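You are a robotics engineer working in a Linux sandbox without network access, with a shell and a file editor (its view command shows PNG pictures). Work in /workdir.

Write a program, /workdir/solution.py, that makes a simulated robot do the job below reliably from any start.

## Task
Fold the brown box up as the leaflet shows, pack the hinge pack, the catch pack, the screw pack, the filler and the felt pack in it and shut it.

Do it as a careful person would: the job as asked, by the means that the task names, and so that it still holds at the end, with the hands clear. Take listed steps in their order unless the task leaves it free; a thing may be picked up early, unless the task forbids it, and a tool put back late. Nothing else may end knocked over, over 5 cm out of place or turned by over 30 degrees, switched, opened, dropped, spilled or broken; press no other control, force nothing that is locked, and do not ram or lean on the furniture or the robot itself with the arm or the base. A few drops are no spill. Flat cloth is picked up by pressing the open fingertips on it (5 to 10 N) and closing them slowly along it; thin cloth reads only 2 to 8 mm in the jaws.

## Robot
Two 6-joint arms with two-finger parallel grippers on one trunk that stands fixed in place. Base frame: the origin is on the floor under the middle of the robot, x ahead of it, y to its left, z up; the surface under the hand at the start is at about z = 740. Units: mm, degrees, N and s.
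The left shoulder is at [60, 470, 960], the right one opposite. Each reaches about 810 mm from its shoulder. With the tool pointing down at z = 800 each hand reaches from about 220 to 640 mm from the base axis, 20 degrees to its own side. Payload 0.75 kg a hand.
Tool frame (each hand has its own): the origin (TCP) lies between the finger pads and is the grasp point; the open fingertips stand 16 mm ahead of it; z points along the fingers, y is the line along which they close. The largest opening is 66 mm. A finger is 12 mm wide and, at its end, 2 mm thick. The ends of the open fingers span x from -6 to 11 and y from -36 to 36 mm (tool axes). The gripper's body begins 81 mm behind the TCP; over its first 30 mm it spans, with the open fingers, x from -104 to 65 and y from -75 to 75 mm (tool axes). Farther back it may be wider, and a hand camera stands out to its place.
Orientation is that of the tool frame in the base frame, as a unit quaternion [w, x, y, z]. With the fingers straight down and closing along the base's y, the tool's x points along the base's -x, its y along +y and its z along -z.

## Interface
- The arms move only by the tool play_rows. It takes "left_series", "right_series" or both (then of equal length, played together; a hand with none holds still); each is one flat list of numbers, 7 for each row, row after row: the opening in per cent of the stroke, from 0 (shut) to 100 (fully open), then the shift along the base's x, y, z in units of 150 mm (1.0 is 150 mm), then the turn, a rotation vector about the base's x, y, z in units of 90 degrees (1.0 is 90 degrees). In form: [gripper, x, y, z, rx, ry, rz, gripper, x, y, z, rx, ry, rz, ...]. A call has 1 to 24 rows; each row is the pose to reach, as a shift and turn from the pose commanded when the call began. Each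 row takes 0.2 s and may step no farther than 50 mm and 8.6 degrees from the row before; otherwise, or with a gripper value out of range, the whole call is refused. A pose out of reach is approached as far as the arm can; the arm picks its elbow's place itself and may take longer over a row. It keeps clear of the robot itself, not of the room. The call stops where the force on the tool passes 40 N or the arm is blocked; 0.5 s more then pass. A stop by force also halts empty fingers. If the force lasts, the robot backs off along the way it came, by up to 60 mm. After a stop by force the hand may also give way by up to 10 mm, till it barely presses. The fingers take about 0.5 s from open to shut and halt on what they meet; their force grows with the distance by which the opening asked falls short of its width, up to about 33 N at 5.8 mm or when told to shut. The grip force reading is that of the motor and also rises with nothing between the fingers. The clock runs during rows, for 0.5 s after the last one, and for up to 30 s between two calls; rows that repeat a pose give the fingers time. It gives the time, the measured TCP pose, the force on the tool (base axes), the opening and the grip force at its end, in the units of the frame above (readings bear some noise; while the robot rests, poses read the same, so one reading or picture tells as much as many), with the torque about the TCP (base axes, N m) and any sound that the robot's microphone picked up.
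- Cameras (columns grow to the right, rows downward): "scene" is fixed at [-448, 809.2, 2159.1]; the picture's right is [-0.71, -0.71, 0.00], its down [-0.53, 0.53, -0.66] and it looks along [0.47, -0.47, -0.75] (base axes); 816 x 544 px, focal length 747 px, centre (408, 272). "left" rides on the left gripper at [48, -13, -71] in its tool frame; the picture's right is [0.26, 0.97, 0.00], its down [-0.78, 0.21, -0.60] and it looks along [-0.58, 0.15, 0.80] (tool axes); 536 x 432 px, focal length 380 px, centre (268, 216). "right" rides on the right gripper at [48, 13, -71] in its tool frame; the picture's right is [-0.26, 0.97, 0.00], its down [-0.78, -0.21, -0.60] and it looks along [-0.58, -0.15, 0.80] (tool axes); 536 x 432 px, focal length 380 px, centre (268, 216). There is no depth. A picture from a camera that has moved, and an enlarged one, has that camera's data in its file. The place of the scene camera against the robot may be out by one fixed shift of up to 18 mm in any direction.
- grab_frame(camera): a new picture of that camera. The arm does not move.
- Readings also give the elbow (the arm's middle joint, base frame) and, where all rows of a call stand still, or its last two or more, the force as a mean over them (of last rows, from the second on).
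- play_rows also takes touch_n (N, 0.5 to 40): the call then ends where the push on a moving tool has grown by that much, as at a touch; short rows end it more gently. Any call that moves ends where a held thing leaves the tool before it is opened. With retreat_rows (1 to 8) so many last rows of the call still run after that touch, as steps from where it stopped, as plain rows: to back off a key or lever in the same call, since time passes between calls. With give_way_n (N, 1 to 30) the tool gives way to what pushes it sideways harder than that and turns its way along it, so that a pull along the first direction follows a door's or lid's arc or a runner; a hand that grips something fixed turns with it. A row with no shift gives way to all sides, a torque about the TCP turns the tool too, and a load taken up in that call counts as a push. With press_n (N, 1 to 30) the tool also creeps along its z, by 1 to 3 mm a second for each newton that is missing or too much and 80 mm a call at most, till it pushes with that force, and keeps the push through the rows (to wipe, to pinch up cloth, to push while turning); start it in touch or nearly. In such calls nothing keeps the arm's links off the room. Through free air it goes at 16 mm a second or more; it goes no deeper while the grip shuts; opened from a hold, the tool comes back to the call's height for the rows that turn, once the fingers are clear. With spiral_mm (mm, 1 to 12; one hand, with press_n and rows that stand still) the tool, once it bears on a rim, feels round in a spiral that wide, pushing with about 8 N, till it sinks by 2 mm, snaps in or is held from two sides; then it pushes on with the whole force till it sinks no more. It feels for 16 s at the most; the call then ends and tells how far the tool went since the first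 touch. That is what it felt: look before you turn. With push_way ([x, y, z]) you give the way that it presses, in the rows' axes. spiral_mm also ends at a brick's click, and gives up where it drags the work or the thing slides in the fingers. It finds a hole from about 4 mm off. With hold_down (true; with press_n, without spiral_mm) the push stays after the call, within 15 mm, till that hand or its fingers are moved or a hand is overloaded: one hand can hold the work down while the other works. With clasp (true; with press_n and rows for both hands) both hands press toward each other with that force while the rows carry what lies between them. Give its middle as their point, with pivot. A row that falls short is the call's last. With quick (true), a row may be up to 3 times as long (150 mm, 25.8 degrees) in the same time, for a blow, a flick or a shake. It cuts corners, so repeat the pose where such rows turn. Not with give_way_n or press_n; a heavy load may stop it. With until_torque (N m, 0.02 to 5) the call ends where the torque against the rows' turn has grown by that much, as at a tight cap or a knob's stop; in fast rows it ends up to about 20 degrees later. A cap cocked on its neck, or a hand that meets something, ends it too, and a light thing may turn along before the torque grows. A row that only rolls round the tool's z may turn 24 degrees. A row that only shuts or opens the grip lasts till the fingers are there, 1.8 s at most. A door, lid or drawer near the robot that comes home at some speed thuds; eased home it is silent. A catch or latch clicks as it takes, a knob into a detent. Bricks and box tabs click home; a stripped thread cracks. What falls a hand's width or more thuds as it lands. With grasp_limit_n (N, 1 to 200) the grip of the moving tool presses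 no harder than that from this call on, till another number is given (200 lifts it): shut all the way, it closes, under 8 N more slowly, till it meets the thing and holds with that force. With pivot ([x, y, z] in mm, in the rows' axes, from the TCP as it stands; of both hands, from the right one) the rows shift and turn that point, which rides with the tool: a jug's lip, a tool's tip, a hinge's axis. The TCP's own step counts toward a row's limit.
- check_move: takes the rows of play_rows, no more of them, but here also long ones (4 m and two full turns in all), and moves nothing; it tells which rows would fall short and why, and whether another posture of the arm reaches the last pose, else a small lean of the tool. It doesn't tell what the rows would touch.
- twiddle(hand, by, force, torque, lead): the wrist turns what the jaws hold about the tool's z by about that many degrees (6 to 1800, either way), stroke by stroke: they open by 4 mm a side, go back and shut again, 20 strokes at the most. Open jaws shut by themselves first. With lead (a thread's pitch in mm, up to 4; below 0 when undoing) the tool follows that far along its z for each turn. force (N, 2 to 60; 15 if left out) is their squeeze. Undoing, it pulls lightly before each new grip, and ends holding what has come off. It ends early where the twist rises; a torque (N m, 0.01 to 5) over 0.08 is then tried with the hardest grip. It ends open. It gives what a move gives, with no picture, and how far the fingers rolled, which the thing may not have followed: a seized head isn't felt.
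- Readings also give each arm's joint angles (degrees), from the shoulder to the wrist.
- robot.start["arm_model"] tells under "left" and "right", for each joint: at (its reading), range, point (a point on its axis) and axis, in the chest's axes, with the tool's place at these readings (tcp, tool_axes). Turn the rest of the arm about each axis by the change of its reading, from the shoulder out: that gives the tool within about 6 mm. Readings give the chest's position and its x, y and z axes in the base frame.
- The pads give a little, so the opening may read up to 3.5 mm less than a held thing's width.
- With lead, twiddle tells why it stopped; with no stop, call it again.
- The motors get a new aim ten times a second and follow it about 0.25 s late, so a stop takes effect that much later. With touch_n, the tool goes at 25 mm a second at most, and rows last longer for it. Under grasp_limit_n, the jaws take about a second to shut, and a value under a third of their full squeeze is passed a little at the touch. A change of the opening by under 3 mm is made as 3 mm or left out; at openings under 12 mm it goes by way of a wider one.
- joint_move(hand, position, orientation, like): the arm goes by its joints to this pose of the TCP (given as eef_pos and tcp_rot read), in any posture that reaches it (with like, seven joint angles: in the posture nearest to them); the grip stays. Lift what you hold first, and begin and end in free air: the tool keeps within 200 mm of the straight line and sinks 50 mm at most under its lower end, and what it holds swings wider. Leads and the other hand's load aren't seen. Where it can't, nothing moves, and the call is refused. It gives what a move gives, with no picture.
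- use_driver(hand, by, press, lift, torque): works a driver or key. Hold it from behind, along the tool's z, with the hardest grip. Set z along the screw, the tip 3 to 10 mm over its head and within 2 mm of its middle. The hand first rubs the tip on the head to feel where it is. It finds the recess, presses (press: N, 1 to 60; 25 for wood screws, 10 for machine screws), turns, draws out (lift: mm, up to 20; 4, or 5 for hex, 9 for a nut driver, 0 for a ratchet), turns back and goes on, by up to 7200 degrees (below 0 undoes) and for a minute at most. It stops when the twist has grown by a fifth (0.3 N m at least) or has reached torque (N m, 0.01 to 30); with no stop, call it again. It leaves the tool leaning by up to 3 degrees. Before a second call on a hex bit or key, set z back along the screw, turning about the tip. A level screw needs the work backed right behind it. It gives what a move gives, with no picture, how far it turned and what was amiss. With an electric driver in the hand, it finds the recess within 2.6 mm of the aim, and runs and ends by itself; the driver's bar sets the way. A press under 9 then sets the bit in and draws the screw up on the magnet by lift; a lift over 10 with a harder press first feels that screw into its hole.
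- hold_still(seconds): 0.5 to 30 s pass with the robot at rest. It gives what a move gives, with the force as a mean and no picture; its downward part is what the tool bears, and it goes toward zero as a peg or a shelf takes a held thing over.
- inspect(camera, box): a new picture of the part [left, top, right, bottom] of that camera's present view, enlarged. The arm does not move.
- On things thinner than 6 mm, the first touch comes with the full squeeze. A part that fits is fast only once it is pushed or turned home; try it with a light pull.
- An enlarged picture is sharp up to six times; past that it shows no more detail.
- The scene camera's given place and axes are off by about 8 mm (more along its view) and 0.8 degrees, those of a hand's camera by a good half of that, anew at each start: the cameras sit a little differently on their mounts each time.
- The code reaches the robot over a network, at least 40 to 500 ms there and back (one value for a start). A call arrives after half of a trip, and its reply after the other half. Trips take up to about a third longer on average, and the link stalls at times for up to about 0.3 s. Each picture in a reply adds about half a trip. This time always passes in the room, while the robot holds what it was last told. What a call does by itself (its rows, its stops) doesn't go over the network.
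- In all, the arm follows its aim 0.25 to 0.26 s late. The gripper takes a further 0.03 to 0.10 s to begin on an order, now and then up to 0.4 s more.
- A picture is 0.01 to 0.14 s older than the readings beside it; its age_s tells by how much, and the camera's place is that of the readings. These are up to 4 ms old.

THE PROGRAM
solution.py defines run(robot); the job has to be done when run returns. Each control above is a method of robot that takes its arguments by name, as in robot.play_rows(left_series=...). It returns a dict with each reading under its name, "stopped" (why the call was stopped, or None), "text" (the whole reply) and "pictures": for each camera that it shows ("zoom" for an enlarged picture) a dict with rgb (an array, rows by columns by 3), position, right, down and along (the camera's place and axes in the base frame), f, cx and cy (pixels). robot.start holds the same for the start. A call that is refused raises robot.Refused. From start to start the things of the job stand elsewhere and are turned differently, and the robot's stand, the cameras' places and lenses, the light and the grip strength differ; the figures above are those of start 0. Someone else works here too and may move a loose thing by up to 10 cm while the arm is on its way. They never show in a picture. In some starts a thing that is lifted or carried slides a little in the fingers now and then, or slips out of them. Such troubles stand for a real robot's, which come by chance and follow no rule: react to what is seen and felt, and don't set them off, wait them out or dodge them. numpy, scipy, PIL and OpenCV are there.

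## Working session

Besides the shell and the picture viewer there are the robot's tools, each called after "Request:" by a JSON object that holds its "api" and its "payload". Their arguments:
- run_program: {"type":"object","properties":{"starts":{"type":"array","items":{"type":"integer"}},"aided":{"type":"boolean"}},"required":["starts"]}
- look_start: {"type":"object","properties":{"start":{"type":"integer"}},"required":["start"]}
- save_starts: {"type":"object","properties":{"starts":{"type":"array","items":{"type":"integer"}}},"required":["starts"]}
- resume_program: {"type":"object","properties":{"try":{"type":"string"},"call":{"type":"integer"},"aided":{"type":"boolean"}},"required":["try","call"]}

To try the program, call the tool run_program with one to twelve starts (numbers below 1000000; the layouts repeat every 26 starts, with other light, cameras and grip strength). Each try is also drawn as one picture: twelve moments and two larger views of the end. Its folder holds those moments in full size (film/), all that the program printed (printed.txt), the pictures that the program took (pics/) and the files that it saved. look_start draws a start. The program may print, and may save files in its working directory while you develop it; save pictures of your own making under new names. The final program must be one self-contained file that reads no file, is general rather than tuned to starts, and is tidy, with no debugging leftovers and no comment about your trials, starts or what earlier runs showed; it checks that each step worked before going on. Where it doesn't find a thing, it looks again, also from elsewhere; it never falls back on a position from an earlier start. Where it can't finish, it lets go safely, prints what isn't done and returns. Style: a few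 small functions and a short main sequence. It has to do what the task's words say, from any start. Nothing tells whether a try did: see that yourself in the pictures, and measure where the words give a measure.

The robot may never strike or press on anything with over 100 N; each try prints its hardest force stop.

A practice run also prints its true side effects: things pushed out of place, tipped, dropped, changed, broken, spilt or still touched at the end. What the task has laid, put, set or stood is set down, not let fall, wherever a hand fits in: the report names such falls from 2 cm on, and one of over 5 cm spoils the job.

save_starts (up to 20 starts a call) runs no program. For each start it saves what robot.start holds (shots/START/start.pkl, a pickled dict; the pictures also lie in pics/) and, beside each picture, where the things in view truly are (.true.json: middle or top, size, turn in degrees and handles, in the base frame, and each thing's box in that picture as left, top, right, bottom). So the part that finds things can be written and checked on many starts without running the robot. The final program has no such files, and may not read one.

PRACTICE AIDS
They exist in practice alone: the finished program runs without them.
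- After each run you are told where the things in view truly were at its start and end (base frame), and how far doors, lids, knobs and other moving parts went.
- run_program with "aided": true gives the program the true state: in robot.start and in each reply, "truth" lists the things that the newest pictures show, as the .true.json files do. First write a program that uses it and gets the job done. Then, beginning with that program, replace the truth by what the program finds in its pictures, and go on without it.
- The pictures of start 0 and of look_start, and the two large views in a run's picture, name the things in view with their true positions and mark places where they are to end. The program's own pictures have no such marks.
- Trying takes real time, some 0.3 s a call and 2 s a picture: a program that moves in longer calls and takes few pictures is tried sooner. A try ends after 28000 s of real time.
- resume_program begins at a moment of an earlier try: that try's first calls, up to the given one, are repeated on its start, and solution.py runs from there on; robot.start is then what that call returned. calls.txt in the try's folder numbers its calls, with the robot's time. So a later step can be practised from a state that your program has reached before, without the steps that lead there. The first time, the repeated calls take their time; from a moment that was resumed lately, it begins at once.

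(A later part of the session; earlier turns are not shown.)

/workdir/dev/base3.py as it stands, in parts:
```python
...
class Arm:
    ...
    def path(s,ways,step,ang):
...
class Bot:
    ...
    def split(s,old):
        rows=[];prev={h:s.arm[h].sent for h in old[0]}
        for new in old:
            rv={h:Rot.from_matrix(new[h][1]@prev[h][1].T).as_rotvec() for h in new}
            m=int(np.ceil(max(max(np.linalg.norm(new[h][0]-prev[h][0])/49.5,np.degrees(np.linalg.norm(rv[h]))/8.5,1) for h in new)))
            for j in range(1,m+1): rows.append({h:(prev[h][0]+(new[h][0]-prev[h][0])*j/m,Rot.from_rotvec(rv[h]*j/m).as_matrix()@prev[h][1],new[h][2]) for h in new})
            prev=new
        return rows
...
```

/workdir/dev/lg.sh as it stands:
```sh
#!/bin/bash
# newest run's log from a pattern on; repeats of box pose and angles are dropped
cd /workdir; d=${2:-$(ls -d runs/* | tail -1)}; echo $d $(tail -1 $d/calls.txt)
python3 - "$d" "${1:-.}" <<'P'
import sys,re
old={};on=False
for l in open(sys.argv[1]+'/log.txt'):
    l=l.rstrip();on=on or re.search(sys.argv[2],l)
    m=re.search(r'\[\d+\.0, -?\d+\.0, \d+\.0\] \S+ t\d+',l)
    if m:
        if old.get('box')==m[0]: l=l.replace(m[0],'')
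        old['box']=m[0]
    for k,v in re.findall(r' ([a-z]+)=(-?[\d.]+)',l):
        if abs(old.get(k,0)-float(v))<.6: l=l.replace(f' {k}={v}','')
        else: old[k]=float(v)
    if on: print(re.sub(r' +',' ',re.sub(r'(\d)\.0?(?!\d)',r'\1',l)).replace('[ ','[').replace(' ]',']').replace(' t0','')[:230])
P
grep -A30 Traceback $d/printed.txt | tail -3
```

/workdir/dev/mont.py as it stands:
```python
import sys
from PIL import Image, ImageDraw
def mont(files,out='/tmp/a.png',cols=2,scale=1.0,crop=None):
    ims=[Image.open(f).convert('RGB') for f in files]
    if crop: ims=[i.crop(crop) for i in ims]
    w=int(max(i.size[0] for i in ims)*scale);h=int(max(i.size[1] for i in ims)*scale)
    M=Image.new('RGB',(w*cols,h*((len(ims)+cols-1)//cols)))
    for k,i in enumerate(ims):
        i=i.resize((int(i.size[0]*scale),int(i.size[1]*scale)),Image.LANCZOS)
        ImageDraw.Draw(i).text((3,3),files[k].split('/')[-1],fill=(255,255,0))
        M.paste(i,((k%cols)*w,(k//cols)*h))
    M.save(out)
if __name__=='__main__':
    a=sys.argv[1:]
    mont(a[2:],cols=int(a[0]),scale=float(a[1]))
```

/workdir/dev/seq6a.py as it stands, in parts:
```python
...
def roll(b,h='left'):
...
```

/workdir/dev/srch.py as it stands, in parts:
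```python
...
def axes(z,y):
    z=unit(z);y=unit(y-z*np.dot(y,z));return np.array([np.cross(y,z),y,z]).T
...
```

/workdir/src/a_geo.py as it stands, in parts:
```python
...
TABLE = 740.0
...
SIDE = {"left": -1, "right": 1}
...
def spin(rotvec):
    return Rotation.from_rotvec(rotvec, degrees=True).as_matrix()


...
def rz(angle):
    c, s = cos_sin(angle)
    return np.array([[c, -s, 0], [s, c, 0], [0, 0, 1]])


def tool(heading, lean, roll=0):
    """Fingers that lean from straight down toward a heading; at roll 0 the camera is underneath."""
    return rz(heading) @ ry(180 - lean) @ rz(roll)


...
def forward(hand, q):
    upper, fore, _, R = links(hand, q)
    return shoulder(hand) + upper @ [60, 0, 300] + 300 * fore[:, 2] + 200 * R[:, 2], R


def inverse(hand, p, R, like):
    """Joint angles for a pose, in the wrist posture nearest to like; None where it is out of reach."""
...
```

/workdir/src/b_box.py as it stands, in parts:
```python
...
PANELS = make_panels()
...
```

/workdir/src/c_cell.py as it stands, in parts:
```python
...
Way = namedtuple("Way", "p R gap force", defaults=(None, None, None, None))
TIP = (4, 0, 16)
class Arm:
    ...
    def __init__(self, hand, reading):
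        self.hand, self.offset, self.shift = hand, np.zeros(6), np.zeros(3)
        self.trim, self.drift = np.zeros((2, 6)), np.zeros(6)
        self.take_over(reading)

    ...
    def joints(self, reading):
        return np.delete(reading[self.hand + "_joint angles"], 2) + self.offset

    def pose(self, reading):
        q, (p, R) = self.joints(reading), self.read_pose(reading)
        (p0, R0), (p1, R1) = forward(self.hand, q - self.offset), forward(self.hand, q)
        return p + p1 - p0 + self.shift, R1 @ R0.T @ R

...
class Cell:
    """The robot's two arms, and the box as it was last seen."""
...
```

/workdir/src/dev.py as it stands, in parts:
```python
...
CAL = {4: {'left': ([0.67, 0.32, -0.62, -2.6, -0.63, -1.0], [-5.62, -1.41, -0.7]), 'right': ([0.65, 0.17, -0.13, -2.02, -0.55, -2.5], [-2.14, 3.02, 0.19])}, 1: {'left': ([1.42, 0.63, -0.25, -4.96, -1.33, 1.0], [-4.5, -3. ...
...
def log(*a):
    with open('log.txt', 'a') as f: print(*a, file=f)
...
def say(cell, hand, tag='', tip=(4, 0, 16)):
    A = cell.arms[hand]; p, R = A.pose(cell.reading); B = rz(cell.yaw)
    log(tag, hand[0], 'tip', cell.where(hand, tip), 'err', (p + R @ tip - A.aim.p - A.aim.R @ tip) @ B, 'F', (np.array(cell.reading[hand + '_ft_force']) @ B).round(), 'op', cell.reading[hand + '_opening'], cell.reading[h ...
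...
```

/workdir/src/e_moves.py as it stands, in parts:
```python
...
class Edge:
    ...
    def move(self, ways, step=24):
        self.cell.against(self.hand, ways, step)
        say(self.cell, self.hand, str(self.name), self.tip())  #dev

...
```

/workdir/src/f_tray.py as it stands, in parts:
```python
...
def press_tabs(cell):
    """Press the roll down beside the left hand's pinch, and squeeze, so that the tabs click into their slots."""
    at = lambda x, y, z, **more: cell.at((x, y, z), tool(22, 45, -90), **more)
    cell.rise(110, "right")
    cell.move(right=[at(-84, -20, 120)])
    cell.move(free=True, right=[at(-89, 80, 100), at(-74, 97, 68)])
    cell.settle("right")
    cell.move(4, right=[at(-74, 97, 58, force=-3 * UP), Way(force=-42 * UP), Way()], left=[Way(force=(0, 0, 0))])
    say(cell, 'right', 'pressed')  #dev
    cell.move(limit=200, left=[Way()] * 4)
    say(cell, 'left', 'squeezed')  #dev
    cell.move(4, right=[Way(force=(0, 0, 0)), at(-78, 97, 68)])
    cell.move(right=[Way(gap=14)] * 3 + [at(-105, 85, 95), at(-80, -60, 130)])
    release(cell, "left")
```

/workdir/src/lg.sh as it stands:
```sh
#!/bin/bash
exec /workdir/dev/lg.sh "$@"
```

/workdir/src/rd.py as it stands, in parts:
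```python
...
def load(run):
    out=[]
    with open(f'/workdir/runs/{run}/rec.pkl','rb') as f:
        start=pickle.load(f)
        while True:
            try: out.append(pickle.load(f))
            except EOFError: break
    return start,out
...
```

```bash
cd /workdir; dev/lg.sh . | cut -c1-200
```

```text
runs/047_start1 151 325.0 s inspect
look [417.7 -4.1 740] -4.3 [418, -4, 742] 176 rbe=88.1 lbe=85 rfe=85.9 lfe=86.7 ls=85.4
hold r tip [0.6 -43.5 3.1] err [0.6 1.5 0.1] F [-4 -4 25] op 0 25.6 [418, -4, 741] 176 rs=84.4
front l tip [-1.8 212.7 1.1] err [-1.8 0.2 0.8] F [-5 16 2] op 66.1 0.3 
front l tip [-0.1 126.6 91.7] err [-0.1 0.4 2.6] F [-2 2 -1] op 65.9 0.1 [418, -4, 741] 175 iw=12.6 wt=57.1 fw=39.5
front l tip [-1.6 219.9 33.1] err [-1.6 -0.7 0.9] F [1 -1 1] op 65.9 0 iw=1.2 wt=27.6 fw=11
look [418 -3.8 740] -4.6 
under l tip [-4.4 201.3 6.3] err [-4.4 1.3 -0.7] F [-3 0 2] op 0 23 
front l tip [-0.7 106.4 87.7] err [-0.7 2.4 -0.3] F [-2 2 2] op 0 23.3 iw=5.5 wt=44.7 fw=67.5
roll 25 l tip [-3.1 92.7 82.9] err [-3.1 -4 2.8] F [-2 3 3] op 16.4 0.7 iw=7.2 wt=49.6 fw=76.4 lfe=87.7 rfe=87.5
roll 50 l tip [-3.4 91.8 70.2] err [-3.4 -4.2 1.4] F [-2 2 5] op 43.3 1 iw=9.9 wt=59.4 fw=79.9
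roll 75 l tip [-3.2 87.4 58.9] err [-3.2 -2.5 -0.2] F [-3 2 4] op 50 0.6 iw=11.3 wt=74.5 fw=82.2 lfe=88.5 rfe=91.2
roll 100 l tip [-3.1 83.7 44.2] err [-3.1 0.5 -3.3] F [-4 3 4] op 47.2 0.8 wt=93.8 iw=12.1 fw=86.8 lfe=89.4 rfe=92.6 ls=89.4 rs=90.4
roll 125 l tip [-1.8 86 31.5] err [-1.8 1.8 -0.6] F [-3 2 6] op 47 0 iw=32.2 wt=96 fw=88.4 rfe=91.9 rs=91.5
roll 150 l tip [-1.6 93 15] err [-1.6 -1.3 0] F [2 -3 4] op 47.2 0.9 iw=51.3 wt=97.4 rfe=89.6
low l tip [-1.9 95.6 10.6] err [-1.9 -2.4 0.6] F [1 -3 4] op 44.5 1.2 iw=57.7 ls=90.1
closed l tip [-1.6 99.9 10.3] err [-1.6 1.9 0.3] F [-4 3 6] op 8.2 33.4 [418, -2, 741] 175 fw=90 iw=110.4 wt=69.7
eased l tip [-1.5 99.9 10.2] err [-1.5 1.9 0.2] F [-1 0 10] op 8.6 14.8 iw=109 wt=71.1
ODD 312.1 ['heard: click, click']
pressed r tip [-73.2 94.8 57.3] err [0.8 -2.2 -0.7] F [-1 -3 30] op 0 26.2 [419, -3, 742] 175 iw=98.9 wt=81.6
squeezed l tip [-1.2 100.1 9.4] err [-1.2 2.1 -0.6] F [-2 2 3] op 8.2 32.6 iw=97.9 wt=82.7
look [417.8 -4 740] -4.5 [418, -4, 741] 176 iw=96.8
heard: click, click
```

```bash
cd /workdir/src; python3 - <<'E'
s=open('f_tray.py').read()
s=s.replace('''    cell.move(limit=200, left=[Way()] * 4)
    say(cell, 'left', 'squeezed')  #dev
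''','''    for gap in (0, 20, 0):
        cell.move(limit=200, left=[Way(gap=gap)] * 4)
        say(cell, 'left', 'squeezed')  #dev
''')
open('f_tray.py','w').write(s)
E
cd /workdir
cat > /tmp/col.py <<'E'
import sys,pickle,json,numpy as np,cv2
np.set_printoptions(suppress=True,precision=2,linewidth=200)
def lc(c): c=np.array(c,float);return np.r_[np.log(c[0]/c[1]),np.log(c[2]/c[1]),c.max()].round(2)
for n in range(20):
    S=pickle.load(open(f'/workdir/shots/{n}/start.pkl','rb'));out=[]
    for cam in('left','right','scene'):
        p=S['pictures'][cam];a=cv2.blur(p['rgb'],(3,3)).astype(float)+1;r=np.log(a[...,0]/a[...,1]);b=np.log(a[...,2]/a[...,1]);v=a.max(2)
        H,W=v.shape;d=np.array(p['along'])+((np.arange(W)-p['cx'])/p['f'])[None,:,None]*p['right']+((np.arange(H)-p['cy'])/p['f'])[:,None,None]*p['down']
        P=p['position']+d*((740-p['position'][2])/np.minimum(d[...,2:],-.01));m=(P[...,0]>300)&(P[...,0]<600)&(abs(P[...,1])<550)&(v>45)
        t=m&(b-r>.25);c=m&(r-b>.45)
        f=lambda k: lc(np.median(a[k],0)) if k.sum()>300 else None
        out+=[f(t),f(c)]
    print(n,*out)
E
python3 /tmp/col.py; python3 dev/mont.py 5 0.5 $(for n in 0 1 2 3 5 6 7 8 9 10 11 12 13 14 15 16 17 18 19; do echo shots/$n/pics/000_right.png; done)
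```

```text
0 [ -0.2    0.22 133.  ] [  0.18  -0.29 168.  ] [ -0.19   0.21 161.  ] [  0.18  -0.29 193.  ] [-0.16  0.28 70.  ] [  0.36  -0.41 151.  ]
1 [ -0.2    0.24 137.  ] None [ -0.16   0.19 142.  ] [  0.21  -0.28 179.  ] [ -0.22   0.23 134.  ] None
2 [ -0.24   0.25 137.  ] [  0.18  -0.69 143.  ] [ -0.24   0.23 119.  ] [  0.81  -0.07 131.  ] [-0.24  0.25 91.  ] [  0.17  -0.31 102.  ]
3 [ -0.3    0.25 179.  ] [  0.16  -0.94 125.  ] [ -0.24   0.24 152.  ] [  0.91  -0.03 174.  ] [ -0.21   0.22 139.  ] [  0.18  -0.29 159.  ]
4 [ -0.19   0.17 141.  ] [  0.18  -0.33 177.  ] [ -0.23   0.16 139.  ] [  0.14  -0.34 169.  ] [ -0.21   0.2  108.  ] [  0.18  -0.3  129.  ]
5 [ -0.19   0.15 146.  ] [  0.18  -0.34 183.  ] [ -0.11   0.15 140.  ] [  0.27  -0.34 195.  ] [ -0.14   0.19 115.  ] [  0.24  -0.31 151.  ]
6 [ -0.23   0.23 141.  ] [  0.17  -1.12 203.  ] [ -0.19   0.21 156.  ] [  0.17  -0.29 181.  ] [ -0.21   0.22 118.  ] [  0.18  -0.3  141.  ]
7 [ -0.23   0.23 112.  ] [  0.16  -0.29 132.  ] [ -0.21   0.22 145.  ] [  0.17  -0.29 167.  ] [ -0.18   0.21 104.  ] [  0.2   -0.29 129.  ]
8 [ -0.24   0.26 171.  ] None [ -0.19   0.2  150.  ] [  0.19  -0.27 186.  ] [ -0.15   0.21 127.  ] [  0.21  -0.3  159.  ]
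9 [ -0.13   0.17 130.  ] [  0.24  -0.35 159.  ] [ -0.13   0.15 138.  ] [  0.23  -0.36 183.  ] [-0.14  0.17 94.  ] [  0.26  -0.34 124.  ]
10 [ -0.26   0.28 157.  ] None [ -0.22   0.22 140.  ] [  0.86   0.02 111.  ] [ -0.18   0.19 110.  ] [  0.2  -0.3 142. ]
11 [ -0.23   0.23 114.  ] [  0.17  -0.3  137.  ] [ -0.2    0.19 132.  ] [  0.16  -0.31 153.  ] [ -0.22   0.24 103.  ] [  0.18  -0.29 118.  ]
12 [ -0.22   0.22 149.  ] [  0.17  -0.3  175.  ] [ -0.23   0.25 136.  ] [  0.97   0.   129.  ] [ -0.26   0.23 117.  ] [  0.2   -0.62 138.  ]
13 [ -0.2    0.22 164.  ] [  0.17  -0.3  188.  ] [ -0.21   0.19 176.  ] [  0.77  -0.12 210.  ] [ -0.17   0.2  143.  ] [  0.21  -0.3  170.  ]
14 [ -0.29   0.29 154.  ] None [ -0.29   0.27 161.  ] None [ -0.24   0.26 108.  ] None
15 [ -0.13   0.13 135.  ] [  0.25  -0.38 190.  ] [ -0.13   0.15 108.  ] [  0.27  -0.37 153.  ] [-0.17  0.14 86.  ] [  0.22  -0.36 118.  ]
16 [ -0.16   0.16 163.  ] [  0.21  -0.34 200.  ] [ -0.18   0.14 147.  ] [  0.18  -0.34 192.  ] [ -0.17   0.14 112.  ] [  0.21  -0.36 151.  ]
17 [ -0.18   0.25 107.  ] [  0.22  -0.26 132.  ] [ -0.24   0.26 145.  ] [  0.85  -0.02 141.  ] [ -0.15   0.22 101.  ] [  0.23  -0.29 126.  ]
18 [ -0.18   0.21 111.  ] [  0.2   -0.31 141.  ] [ -0.15   0.17 142.  ] [  0.2   -0.33 184.  ] [ -0.16   0.16 106.  ] [  0.23  -0.33 135.  ]
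19 [ -0.2    0.19 141.  ] [  0.18  -0.32 180.  ] [ -0.19   0.17 154.  ] [  0.17  -0.31 190.  ] [ -0.23   0.17 117.  ] [  0.16  -0.33 144.  ]
```

View /tmp/a.png

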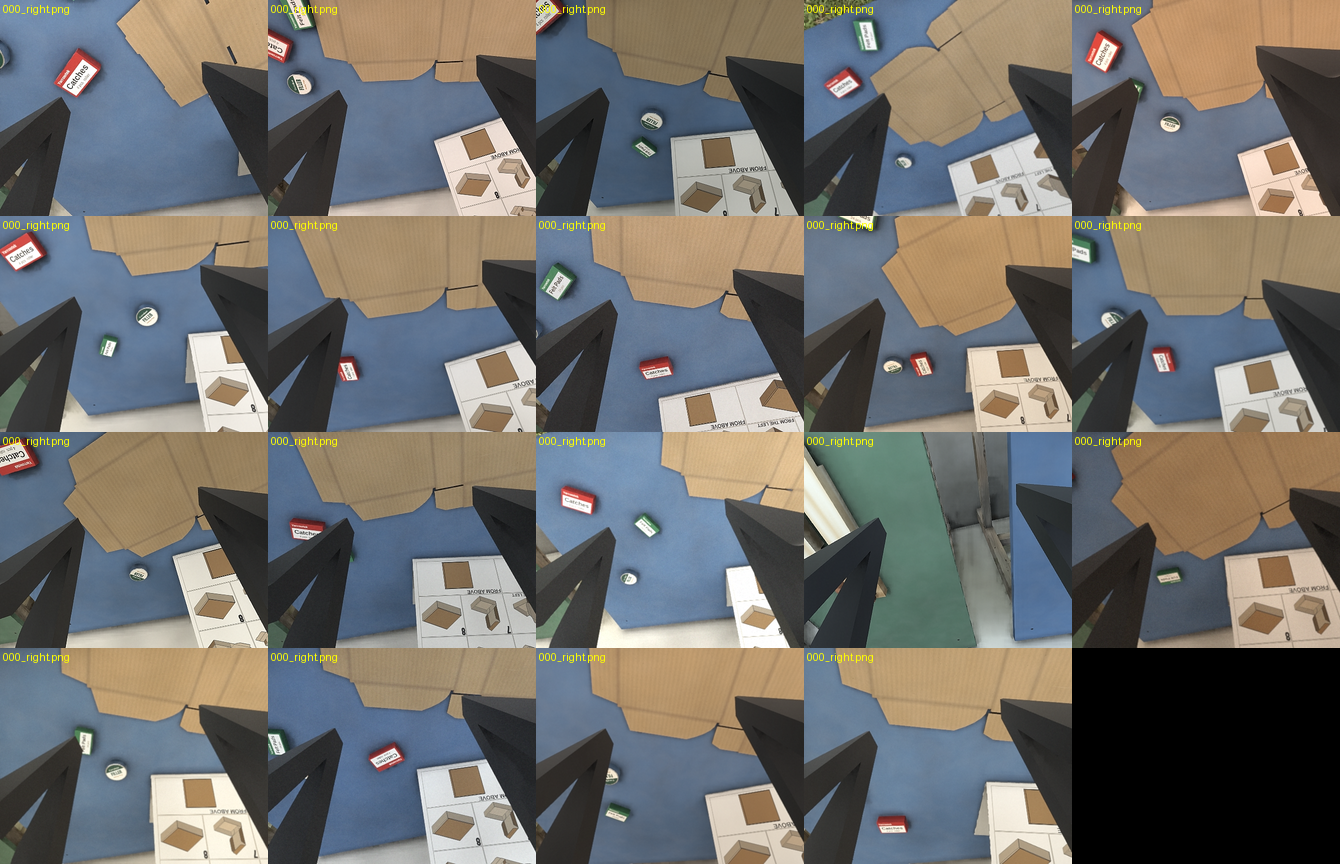

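```bash
cd /workdir; sed -n '/^def run/,$p' runs/004_start1/solution.py | head -50; cat > /tmp/pk.py <<'E'
import pickle,json,numpy as np,cv2
rows={}
for n in range(20):
    S=pickle.load(open(f'/workdir/shots/{n}/start.pkl','rb'))
    for cam in('left','right'):
        p=S['pictures'][cam]
        for t in json.load(open(f'/workdir/shots/{n}/pics/000_{cam}.true.json'))['things']:
            if t['name'].startswith(('brown','goal')) or 'centre' not in t: continue
            d=np.array(t['centre'])-p['position'];z=d@p['along'];x=p['cx']+p['f']*(d@p['right'])/z;y=p['cy']+p['f']*(d@p['down'])/z
            if 40<x<496 and 30<y<400:
                s=130/(130*p['f']/z);M=np.array([[s,0,65-s*x],[0,s,65-s*y]]);rows.setdefault(t['name'],[]).append(cv2.warpAffine(np.ascontiguousarray(p['rgb']),M,(130,130)))
print({k:len(v) for k,v in rows.items()})
cv2.imwrite('/tmp/a.png',np.vstack([np.hstack((v+[0*v[0]]*10)[:10]) for v in rows.values()])[:,:,::-1])
E
python3 /tmp/pk.py
```

```text
def run(robot):
    b=Bot(robot);rng=np.random.default_rng(1)
    box=[t for t in robot.start['truth'] if t['name']=='brown box'][0]
    c=np.array(box['centre'])
    park={'left':(np.array([330,380,980.]),tool(-20,0)),'right':(np.array([330,-380,980.]),tool(20,0))}
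    b.go(right=[park['right']])
    for h in HANDS:
        s=SIDE[h];n=0
        while n<26:
            az=s*rng.uniform(0,100);tilt=rng.uniform(-10,50);roll=rng.uniform(-100,100)
            R=tool(az,tilt,roll)
            look=R@[-.58,-.15*s,.8]
            if look[2]>-.6: continue
            tgt=np.array([c[0]+rng.uniform(-100,100),c[1]-s*rng.uniform(-50,250),742])
            hgt=rng.uniform(170,290)
            p=tgt+look*hgt/look[2]-R@[48,13*s,-71]
            if p[2]<800 or p[0]>520 or p[0]<270: continue
            pts=b.path(h,[(p,R)],35,7.5)
            qs=[inverse(h,a,B) for a,B,g in pts]
            if min(margin(q) for q in qs)<6 or min(q[4] for q in qs)<15 or np.abs(np.diff(qs+[qs[-1]],axis=0)).max()>25: continue
            n+=1
            if not b.go(**{h:[(p,R)]}): b.save();return
            b.last=robot.hold_still(seconds=.5);b.note('still')
            b.pic(h)
        b.go(**{h:[(b.cmd[h][0]+[0,0,60],None),park[h]]})
    b.save()


{'screw pack': 15, 'catch pack': 12, 'hinge pack': 5, 'filler': 16, 'felt pack': 9, 'wide door rail': 1}
```

View /tmp/a.png

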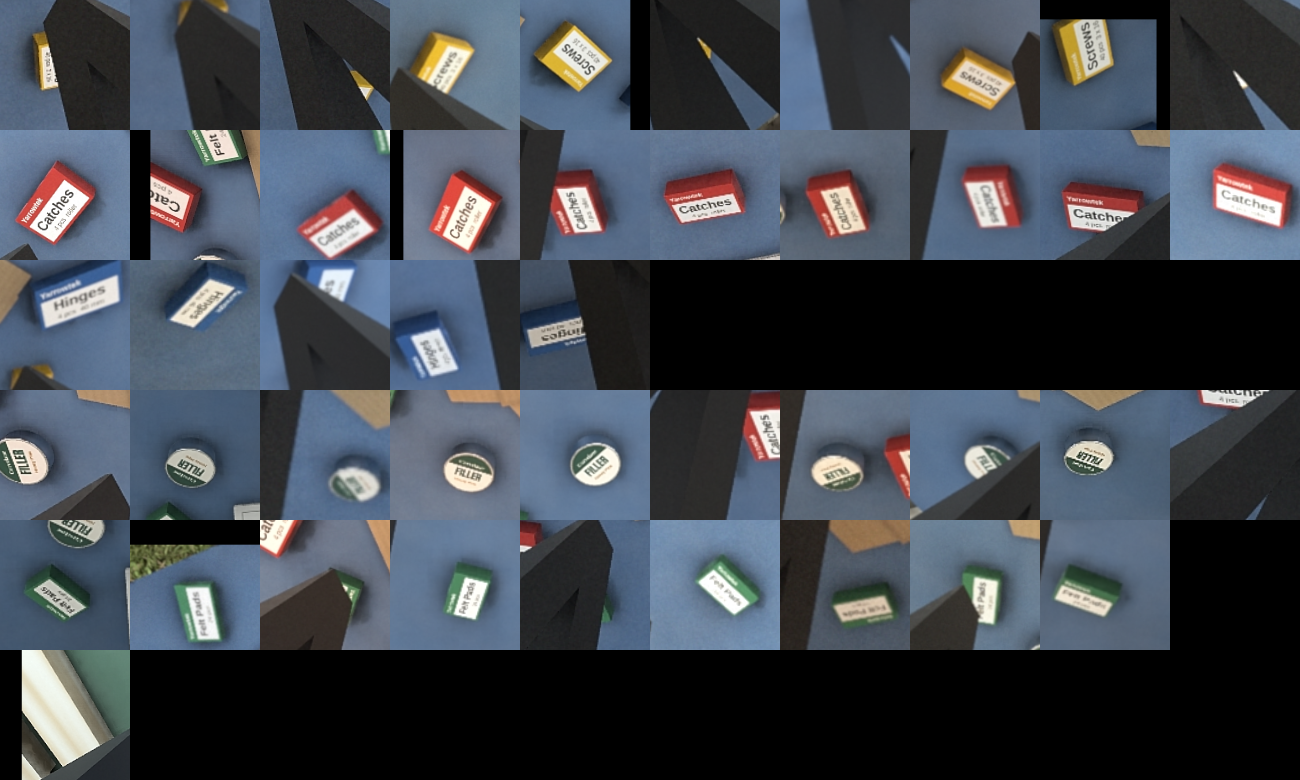

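```bash
cd /workdir; cat > /tmp/pl.py <<'E'
import pickle,json,numpy as np,sys,cv2
sys.path.insert(0,'dev');from topv import top
L={};out=[]
for n in range(20):
    T={}
    for cam in('scene','left','right'):
        for t in json.load(open(f'shots/{n}/pics/000_{cam}.true.json'))['things']: T[t['name']]=t
    if n==1: print(list(T))
    s=f'{n}: '
    for k in('hinge pack','catch pack','screw pack','filler','felt pack'):
        if k not in T: s+=f'({k} unseen) ';continue
        x,y,_=T[k]['centre'];d=np.array([x-60,y-470*np.sign(y)]);r=np.hypot(*d);a=(T[k]['yaw']-np.degrees(np.arctan2(d[1],d[0]))+90)%180-90
        if x>520 or r>560: s+=f'{k[:4]}({x:.0f},{y:.0f}) r{r:.0f} a{a:.0f}  '
    print(s)
    p=pickle.load(open(f'shots/{n}/start.pkl','rb'))['pictures']['scene'];p={k:np.array(v) for k,v in p.items()}
    im=top(p,np.arange(850,200,-3.),np.arange(600,-600,-3.)).copy()
    for x in(500,600,700): cv2.line(im,(0,(850-x)//3),(400,(850-x)//3),(255,0,0),1)
    for y in(-300,0,300): cv2.line(im,((600-y)//3,0),((600-y)//3,220),(255,255,0),1)
    cv2.putText(im,str(n),(3,14),0,.5,(255,255,0),1);out.append(im)
cv2.imwrite('/tmp/a.png',np.vstack([np.hstack(out[i:i+4]) for i in range(0,20,4)])[:,:,::-1])
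E
python3 /tmp/pl.py
```

```text
0: 
['brown box', 'hinge pack', 'brown box inside', 'catch pack', 'screw pack', 'filler', 'felt pack', 'brown box lid', 'brown box right side', 'brown box right lid wing', 'brown box right front ear', 'brown box back wall', 'brown box lid flap', 'brown box left lid wing', 'brown box right back ear', 'brown box front wall']
1: 
2: scre(565,418) r508 a17  fill(578,-290) r548 a26  felt(665,-335) r620 a14  
3: fill(684,-392) r629 a-3  
4: hing(683,285) r650 a3  
5: fill(540,-317) r504 a32  
6: fill(609,-388) r555 a-67  felt(676,-508) r617 a-30  
7: catc(625,-321) r584 a-24  scre(538,436) r479 a37  fill(660,-407) r603 a-54  
8: catc(675,-322) r633 a81  scre(625,399) r569 a39  
9: catc(657,-233) r642 a-23  scre(578,439) r519 a80  fill(637,-309) r599 a83  
10: hing(679,360) r629 a54  catc(614,-418) r556 a-16  
11: fill(724,-305) r684 a34  
12: scre(575,332) r533 a64  fill(549,-555) r496 a3  felt(540,-446) r481 a-9  
13: fill(679,-486) r619 a-38  
14: scre(617,378) r565 a19  fill(639,-210) r635 a-46  felt(714,-359) r663 a20  
15: fill(550,-522) r493 a-8  felt(603,-418) r545 a80  
16: scre(553,426) r495 a40  fill(540,-244) r531 a71  
17: catc(523,-217) r528 a73  
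18: hing(641,410) r584 a-49  fill(579,-371) r528 a78  felt(709,-395) r653 a45  
19: catc(715,-393) r660 a75  scre(528,461) r468 a-43  fill(605,-447) r545 a-78  
```

View /tmp/a.png

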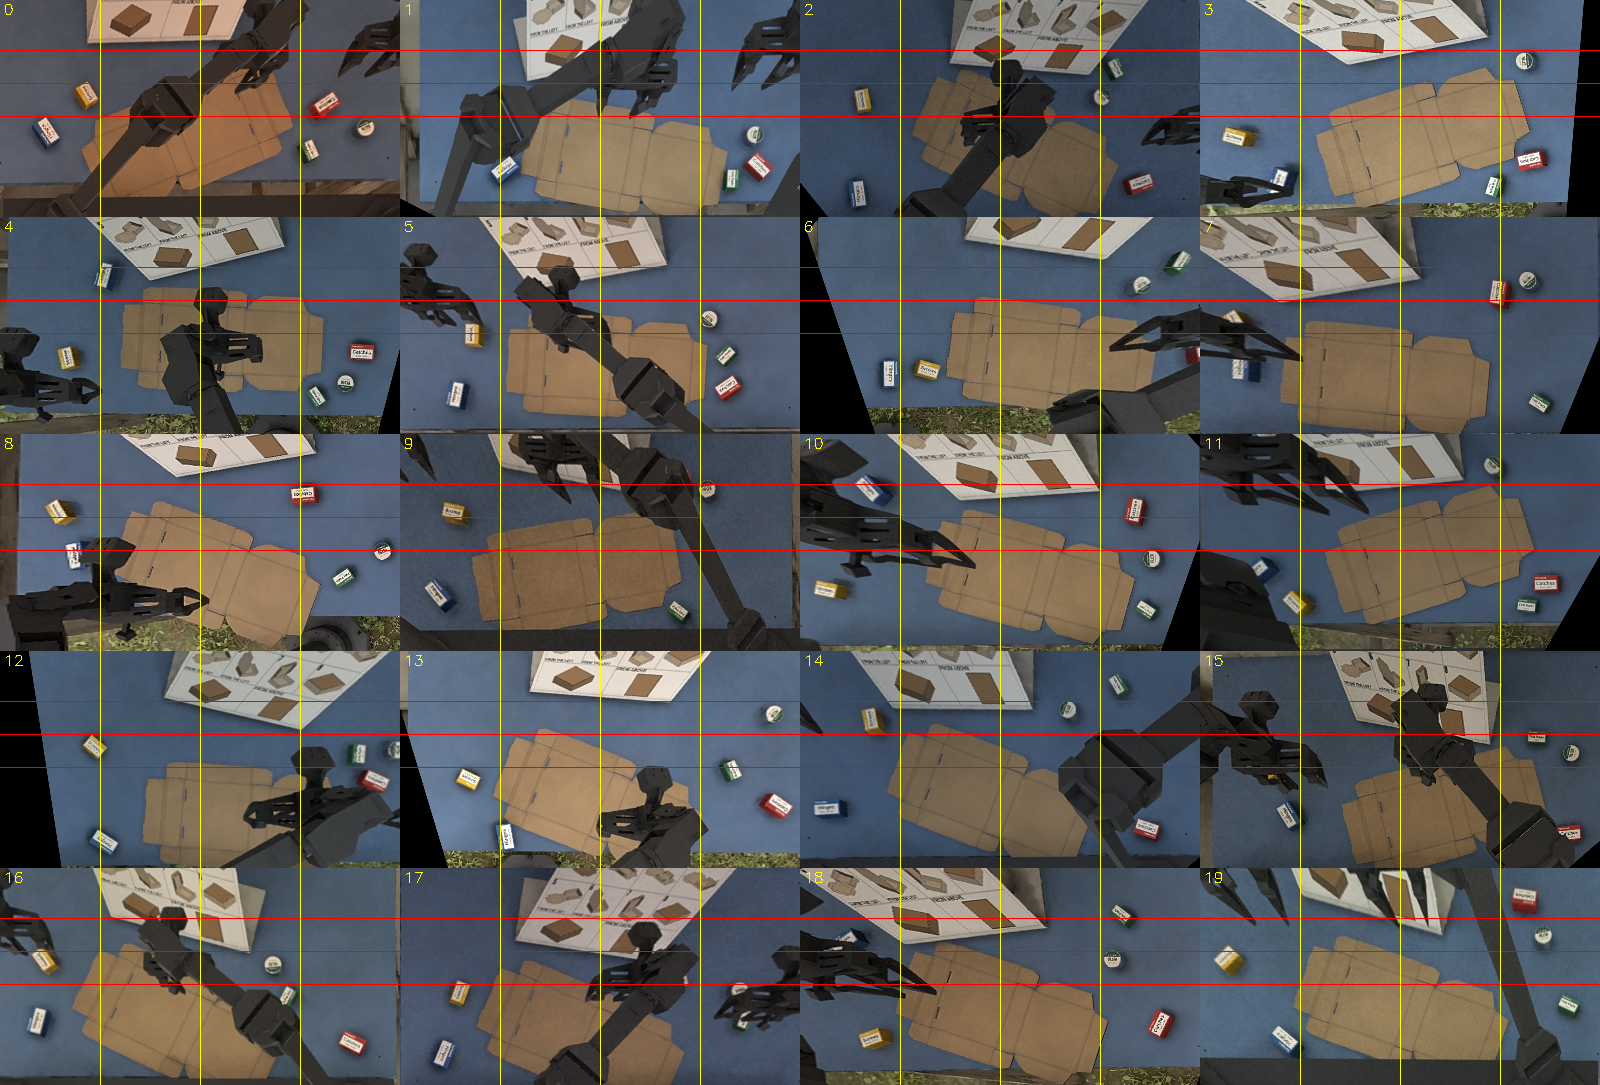

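```bash
cd /workdir/src; cat > d_see.py <<'E'
# ---------------------------------------------------------------- seeing

FINGER = np.array([(x, y, z) for xs, ys, z in (((-4, 12), (30, 38), 18), ((-29, 32), (33, 60), -45)) for x in xs for y in ys])


def grow(mask, pixels):
    return cv2.dilate(mask.astype(np.uint8), cv2.getStructuringElement(cv2.MORPH_ELLIPSE, (2 * pixels + 1,) * 2)) > 0


def shrink(mask, pixels):
    return ~grow(~mask, pixels)


class View:
    """A hand camera's picture, white-balanced on the blue table and sorted by colour."""

    def __init__(self, arm, reading, picture):
        self.arm, self.q = arm, arm.joints(reading) - arm.offset
        self.f, self.middle = picture["f"], np.array([picture["cx"], picture["cy"]]) - 0.5
        self.shape = picture["rgb"].shape[:2]
        p, R = forward(arm.hand, self.q)
        self.mount = (picture["position"] - p) @ R, R.T @ np.transpose([picture[k] for k in ("right", "down", "along")])
        self.place()
        p, R = arm.pose(reading)
        free = self.cover([p + (FINGER * (1, s, 1)) @ R.T for s in (1, -1)]) == 0
        rgb = cv2.GaussianBlur(picture["rgb"].astype(np.float32), (0, 0), 0.8) + 4
        red, blue, bright = np.log(rgb[..., 0] / rgb[..., 1]), np.log(rgb[..., 2] / rgb[..., 1]), rgb.max(2)
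        table = free & (blue - red > 0.2) & (bright > 70)
        if table.sum() > 3000:
            red, blue = red - np.median(red[table]) - 0.21, blue - np.median(blue[table]) + 0.21
            bright = bright / np.median(bright[table]) * 140
        self.red, self.blue, self.bright, self.free = red, blue, bright, free
        self.table, self.card = self.like(-0.22, 0.22, 0.17, 50), shrink(self.like(0.2, -0.33, 0.2, 50), 1)
        self.outline = cv2.GaussianBlur(np.float32(grow(self.card, 1) & grow(self.table, 12)) - self.table, (0, 0), 1)

    def like(self, red, blue, within, bright):
        """Where the colour, as the logarithms of red and blue over green, is near this one."""
        return self.free & (np.hypot(self.red - red, self.blue - blue) < within) & (self.bright > bright)

    def place(self):
        """Work out from the arm's calibration where the camera truly was."""
        arm = self.arm
        p, R = forward(arm.hand, self.q + arm.offset)
        self.eye, self.axes = p + arm.shift + R @ (self.mount[0] + arm.lens[:3]), R @ spin(arm.lens[3:]) @ self.mount[1]

    def on_plane(self, pixels, height):
        rays = np.c_[(pixels - self.middle) / self.f, np.ones(len(pixels))] @ self.axes.T
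        return self.eye + rays * (TABLE + height - self.eye[2]) / np.minimum(rays[:, 2:], -0.01)

    def cover(self, solids):
        """The pixels that some convex solids, given by their corners, would hide."""
        mask = np.zeros(self.shape, np.uint8)
        for corners in solids:
            seen = (corners - self.eye) @ self.axes
            pixels = self.middle + self.f * seen[:, :2] / np.maximum(seen[:, 2:], 10)
            cv2.fillConvexPoly(mask, cv2.convexHull(np.int32(16 * pixels)), 1, shift=4)
        return mask

    def borders(self):
        """Points, finer than pixels, where card meets table."""
        near, level, points = grow(self.card, 4) & grow(shrink(self.table, 1), 4), self.red - self.blue - BORDER, []
        for step in ((0, 1), (1, 0)):
            after = np.roll(level, np.negative(step), (0, 1))
            found = np.nonzero((near & (level * after < 0))[:-1, :-1])
            points += [(np.transpose(found) + np.outer(level[found] / (level - after)[found], step))[:, ::-1]]
        return np.vstack(points)


BORDER = 0.12


def blank_distance():
    """A function that tells how far points of the box's frame lie outside the flat blank."""
    inside = np.zeros((4000, 2400), np.uint8)
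    for panel in PANELS.values():
        cv2.fillConvexPoly(inside, np.int32(np.add(panel.outline, (300, 600)) * 64), 1, shift=4)
    inside = shrink(grow(inside, 8), 8).astype(np.uint8)
    field = (cv2.distanceTransform(1 - inside, cv2.DIST_L2, 5) - cv2.distanceTransform(inside, cv2.DIST_L2, 5)) / 4
    field = cv2.GaussianBlur(field, (0, 0), 1.5) + 0.12
    return lambda points: map_coordinates(field, (4 * (points[:, 1::-1] + (600, 300))).T, order=1, mode="nearest")


def fit_arms(cell, views):
    """Fit the joints' offsets and the cameras' places so that all views agree on the flat blank; give each view's misfit."""
    distance, borders = blank_distance(), [view.borders()[::6] for view in views]
    spread = np.array(2 * [1.5, 1, 1, 3, 2, 3, 6, 6, 4, 3, 3, 3, 0.5, 0.5, 0.5] + [60, 60, 20])
    start = np.r_[np.zeros(30), cell.centre[:2], cell.yaw]

    def misfits(x):
        x = start + x * spread
        for arm, part in zip(cell.arms.values(), (x[:15], x[15:30])):
            arm.offset, arm.shift, arm.lens = part[:6], part[6:9], part[9:]
        cell.centre, cell.yaw = np.r_[x[30:32], TABLE], x[32]
        for view, pixels in zip(views, borders):
            view.place()
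            yield np.minimum(*(distance((view.on_plane(pixels, z) - cell.centre) @ rz(cell.yaw)) for z in (0, 3)))

    x = np.zeros(33)
    for scale in (12, 5, 2, 0.7):
        def residuals(x):
            return np.r_[np.arctan(np.concatenate(list(misfits(x))) / scale) * 0.7, x]
        x = least_squares(residuals, x, diff_step=None, max_nfev=12, x_scale=1).x
    return list(misfits(x))
E
python3 - <<'E'
s=open('/workdir/src/c_cell.py').read()
s=s.replace("self.hand, self.offset, self.shift = hand, np.zeros(6), np.zeros(3)","self.hand, self.offset, self.shift, self.lens = hand, np.zeros(6), np.zeros(3), np.zeros(6)")
open('/workdir/src/c_cell.py','w').write(s)
E
cat > lib.py <<'E'
"""loads the sources for offline work"""
import pickle,json,time,sys
for f in 'a_geo b_box dev c_cell d_see e_moves f_tray g_lid h_packs'.split(): exec(compile(open(f'/workdir/src/{f}.py').read(),f,'exec'))
np.set_printoptions(suppress=True,precision=2,linewidth=200)
E
cat > /tmp/c1.py <<'E'
exec(open('/workdir/src/lib.py').read())
class R: pass
for n in (1,4):
    L=[e for e in pickle.load(open(f'/workdir/runs/004_start{n}/log.pkl','rb')) if e['kind']=='pic']
    r=R();r.start=L[0]['read'];
    for h in SIDE: r.start.setdefault(h+'_finger_force',0);r.start.setdefault(h+'_opening',66)
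    cell=Cell(r);T={t['name']:t for e in L for t in e['truth']};b=T['brown box']
    if n==1: print(L[0]['pic']['right'],L[0]['pic']['position'])
    for sub in (slice(None),slice(0,None,2),slice(1,None,2)):
        cell=Cell(r)
        t=time.time();V=[View(cell.arms[e['cam']],e['read'],{k:np.array(v) for k,v in e['pic'].items()}) for e in L][sub]
        cell.centre=np.r_[b['centre'][0]+15,b['centre'][1]-15,740];cell.yaw=b['yaw']-180+3
        t1=time.time();M=fit_arms(cell,V);print(n,t1-t,time.time()-t1,cell.centre,cell.yaw,b['centre'],b['yaw'],np.array([np.median(abs(m)) for m in M if len(m)]).max(),np.median(abs(np.concatenate(M))),np.median(np.concatenate(M)))
        for h,A in cell.arms.items():
            e=[]
            for p,Rr in(((405,0,743),tool(90*SIDE[h],42)),((405,-200*SIDE[h],743),tool(0,0)),((560,-50*SIDE[h],743),tool(90*SIDE[h],42)),((250,-30*SIDE[h],743),tool(90*SIDE[h],28))):
                q=inverse(h,np.array(p)-Rr@TIP,Rr,[0,0,90,0,70,0]);f=lambda o,s:(lambda p,R:p+R@TIP+s)(*forward(h,q+o));e+=[f(A.offset,A.shift)-f(*CAL[n][h])]
            print('  ',h,A.offset,A.shift,A.lens,np.array(e).round(1).tolist())
E
python3 /tmp/c1.py
```

```text
[ 0.9   0.42 -0.1 ] [391.6 305.2 985.1]
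1 4.485569477081299 49.59754514694214 [414.42  16.98 740.  ] -10.125163200720205 [407.0, 13.0, 741.0] 170.0 64.55391 1.2536367 -0.04097676
   left [ 0.85 -0.19 -0.06 -4.58 -1.1   0.37] [-0.35 -1.41  0.17] [ 1.27 -1.41 -1.02  0.    0.02  0.  ] [[9.5, 3.5, 4.5], [6.9, 4.4, 2.4], [9.3, 5.1, 5.4], [8.4, 2.4, 2.8]]
   right [-0.22  0.05 -0.19  1.84 -2.2  -3.09] [1.1  0.83 0.02] [ 0.   -0.83  1.51 -0.25 -0.01 -0.14] [[6.9, 1.8, -1.8], [8.1, 2.4, -1.0], [7.2, 3.5, -2.0], [7.4, 0.6, -1.2]]
1 3.7496562004089355 25.263612031936646 [413.79  17.28 740.  ] -10.034988479416526 [407.0, 13.0, 741.0] 170.0 64.856766 1.1920438 -0.14833754
   left [ 0.66 -0.27 -0.   -4.35 -1.09  0.  ] [-1.2  -1.96  0.16] [ 1.32 -1.22 -1.38 -0.06  0.2   0.04] [[10.1, 3.8, 5.2], [6.4, 4.7, 2.7], [9.7, 5.7, 6.3], [8.8, 2.4, 3.2]]
   right [-0.23  0.   -0.23  1.91 -2.12 -3.4 ] [ 1.47  1.57 -0.09] [-0.97 -0.73  2.92 -0.19 -0.03  0.  ] [[7.4, 3.0, -1.1], [8.5, 3.4, -0.6], [7.7, 4.5, -1.2], [7.7, 1.8, -0.7]]
1 2.369117259979248 17.968161582946777 [413.72  18.45 740.  ] -10.079034975945293 [407.0, 13.0, 741.0] 170.0 41.171844 0.9518131 -0.076639995
   left [ 0.68 -0.08 -0.02 -4.47 -1.04  0.13] [-0.05 -1.56  1.12] [ 1.51 -0.52 -0.82  0.07 -0.01  0.06] [[10.4, 4.6, 4.2], [7.0, 5.6, 2.3], [10.0, 6.5, 5.0], [9.4, 3.4, 2.6]]
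   right [-0.18  0.15 -0.25  2.   -2.35 -3.52] [ 0.52 -0.1   0.21] [ 0.05 -1.45  1.24 -0.46  0.01 -0.01] [[6.6, 1.3, -2.2], [7.5, 2.4, -1.4], [6.8, 3.2, -2.3], [7.1, 0.1, -1.5]]
4 1.5133931636810303 29.874236345291138 [496.97  22.66 740.  ] -2.0721551134517417 [494.0, 23.0, 741.0] 178.0 2.2839544 0.7421471 -0.0050905063
   left [ 0.78  0.15 -0.15 -2.56 -0.93 -0.39] [ 0.05 -1.57 -0.01] [-2.7   2.96  0.96 -0.   -0.19 -0.  ] [[4.1, 0.9, -0.2], [3.7, 0.0, 0.2], [4.4, -0.5, -0.1], [4.5, 1.7, 0.1]]
   right [ 0.69  0.19 -0.2  -2.1  -0.63 -2.75] [-0.02  1.01 -0.02] [ 2.24  0.07  1.01  0.14 -0.18 -0.02] [[2.3, -1.6, -0.2], [2.7, -1.5, -0.1], [2.4, -1.7, -0.1], [2.4, -1.5, -0.0]]
4 1.584789752960205 16.11000967025757 [496.51  23.16 740.  ] -1.9762238415598063 [494.0, 23.0, 741.0] 178.0 1.5221462 0.63954496 -0.034075927
   left [ 0.81  0.15 -0.14 -2.56 -0.91 -0.26] [ 0.   -1.04 -0.11] [-2.74  2.88  1.04  0.01 -0.21  0.01] [[3.7, 1.3, -0.3], [3.4, 0.5, 0.1], [4.1, -0.1, -0.2], [4.1, 2.2, -0.0]]
   right [ 0.77  0.2  -0.22 -2.11 -0.62 -2.63] [ 0.14  1.1  -0.29] [ 2.02 -0.    0.99  0.15 -0.18 -0.17] [[1.9, -1.0, -0.5], [2.5, -0.9, -0.4], [2.0, -0.9, -0.5], [1.9, -1.0, -0.3]]
4 1.551300048828125 18.305150985717773 [496.57  21.61 740.  ] -2.232699225932576 [494.0, 23.0, 741.0] 178.0 2.4945345 0.57531303 0.031897493
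   left [ 0.92  0.03 -0.1  -2.59 -0.91 -0.28] [-0.11 -2.24 -0.59] [-3.    3.11  1.5  -0.   -0.25 -0.01] [[2.8, -0.6, 0.1], [3.0, -1.4, 0.4], [3.4, -2.4, 0.3], [3.2, 0.5, 0.3]]
   right [ 0.66  0.09 -0.04 -2.06 -0.65 -2.57] [ 0.21  0.6  -0.45] [ 3.56  0.04  0.03  0.15 -0.27 -0.12] [[2.4, -2.7, -0.4], [2.4, -2.4, -0.4], [2.5, -2.5, -0.3], [2.5, -2.7, -0.4]]
```

```bash
cd /workdir/src; python3 - <<'E'
s=open('d_see.py').read()
old=s[s.index('    x = np.zeros(33)\n    for scale'):]
new='''    x = np.zeros(33)
    for scale in np.geomspace(30, 0.8, 16):
        r = np.concatenate(list(misfits(x)))
        J = np.array([np.concatenate(list(misfits(x + 0.02 * step))) - r for step in np.eye(33)]) / 0.02
        weighted = J * 0.3 / (1 + (r / scale) ** 2) ** 2 / max(scale / 4, 1)
        x -= np.linalg.solve(weighted @ J.T + np.eye(33), weighted @ r + x)
    return list(misfits(x))
'''
s=s.replace(old,new).replace("field = cv2.GaussianBlur(field, (0, 0), 1.5) + 0.12","field = cv2.GaussianBlur(field, (0, 0), 1.5).astype(float) + 0.12")
open('d_see.py','w').write(s)
E
cat >> /tmp/c1.py <<'E'
        if sub==slice(None):
            import matplotlib;matplotlib.use('Agg');import matplotlib.pyplot as plt
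            P=np.vstack([(v.on_plane(v.borders()[::6],3)-cell.centre)@rz(cell.yaw) for v in V]);m=np.concatenate(M)
            plt.figure(1,(16,14));plt.subplot(2,1,1+(n==4));plt.scatter(P[:,1],P[:,0],c=m,s=6,vmin=-2,vmax=2,cmap='jet');plt.axis([-450,260,-200,200]);plt.colorbar();plt.savefig('/tmp/a.png',bbox_inches='tight')
E
python3 -c "import matplotlib" ; python3 /tmp/c1.py 2>&1 | cut -c1-200
```

```text
[ 0.9   0.42 -0.1 ] [391.6 305.2 985.1]
1 3.8435728549957275 12.193409204483032 [445.92  49.76 740.  ] -7.064025561358381 [407.0, 13.0, 741.0] 170.0 64.94411042869322 0.7220180066370856 -0.21619308474637827
   left [-1.78  0.62 -0.24 -5.07 -1.41  2.43] [ 8.26 12.17  4.26] [ 1.77 -0.8  -3.99 -0.01  0.05  1.46] [[38.7, 35.4, 0.8], [27.8, 35.6, 1.0], [35.7, 44.2, 0.8], [37.3, 26.7, 0.9]]
   right [ 2.68 -0.02 -0.23  1.89 -2.19 -2.8 ] [57.68 15.7   2.26] [-0.23 -4.59  6.8  -0.5  -0.19 -0.95] [[39.5, 34.6, 1.4], [50.4, 35.2, 1.9], [42.1, 44.0, 1.4], [41.4, 25.6, 1.9]]
Traceback (most recent call last):
  File "/tmp/c1.py", line 20, in <module>
    import matplotlib;matplotlib.use('Agg');import matplotlib.pyplot as plt
    ^^^^^^^^^^^^^^^^^
ModuleNotFoundError: No module named 'matplotlib'Traceback (most recent call last):
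  File "<string>", line 1, in <module>
    import matplotlib
ModuleNotFoundError: No module named 'matplotlib'
```

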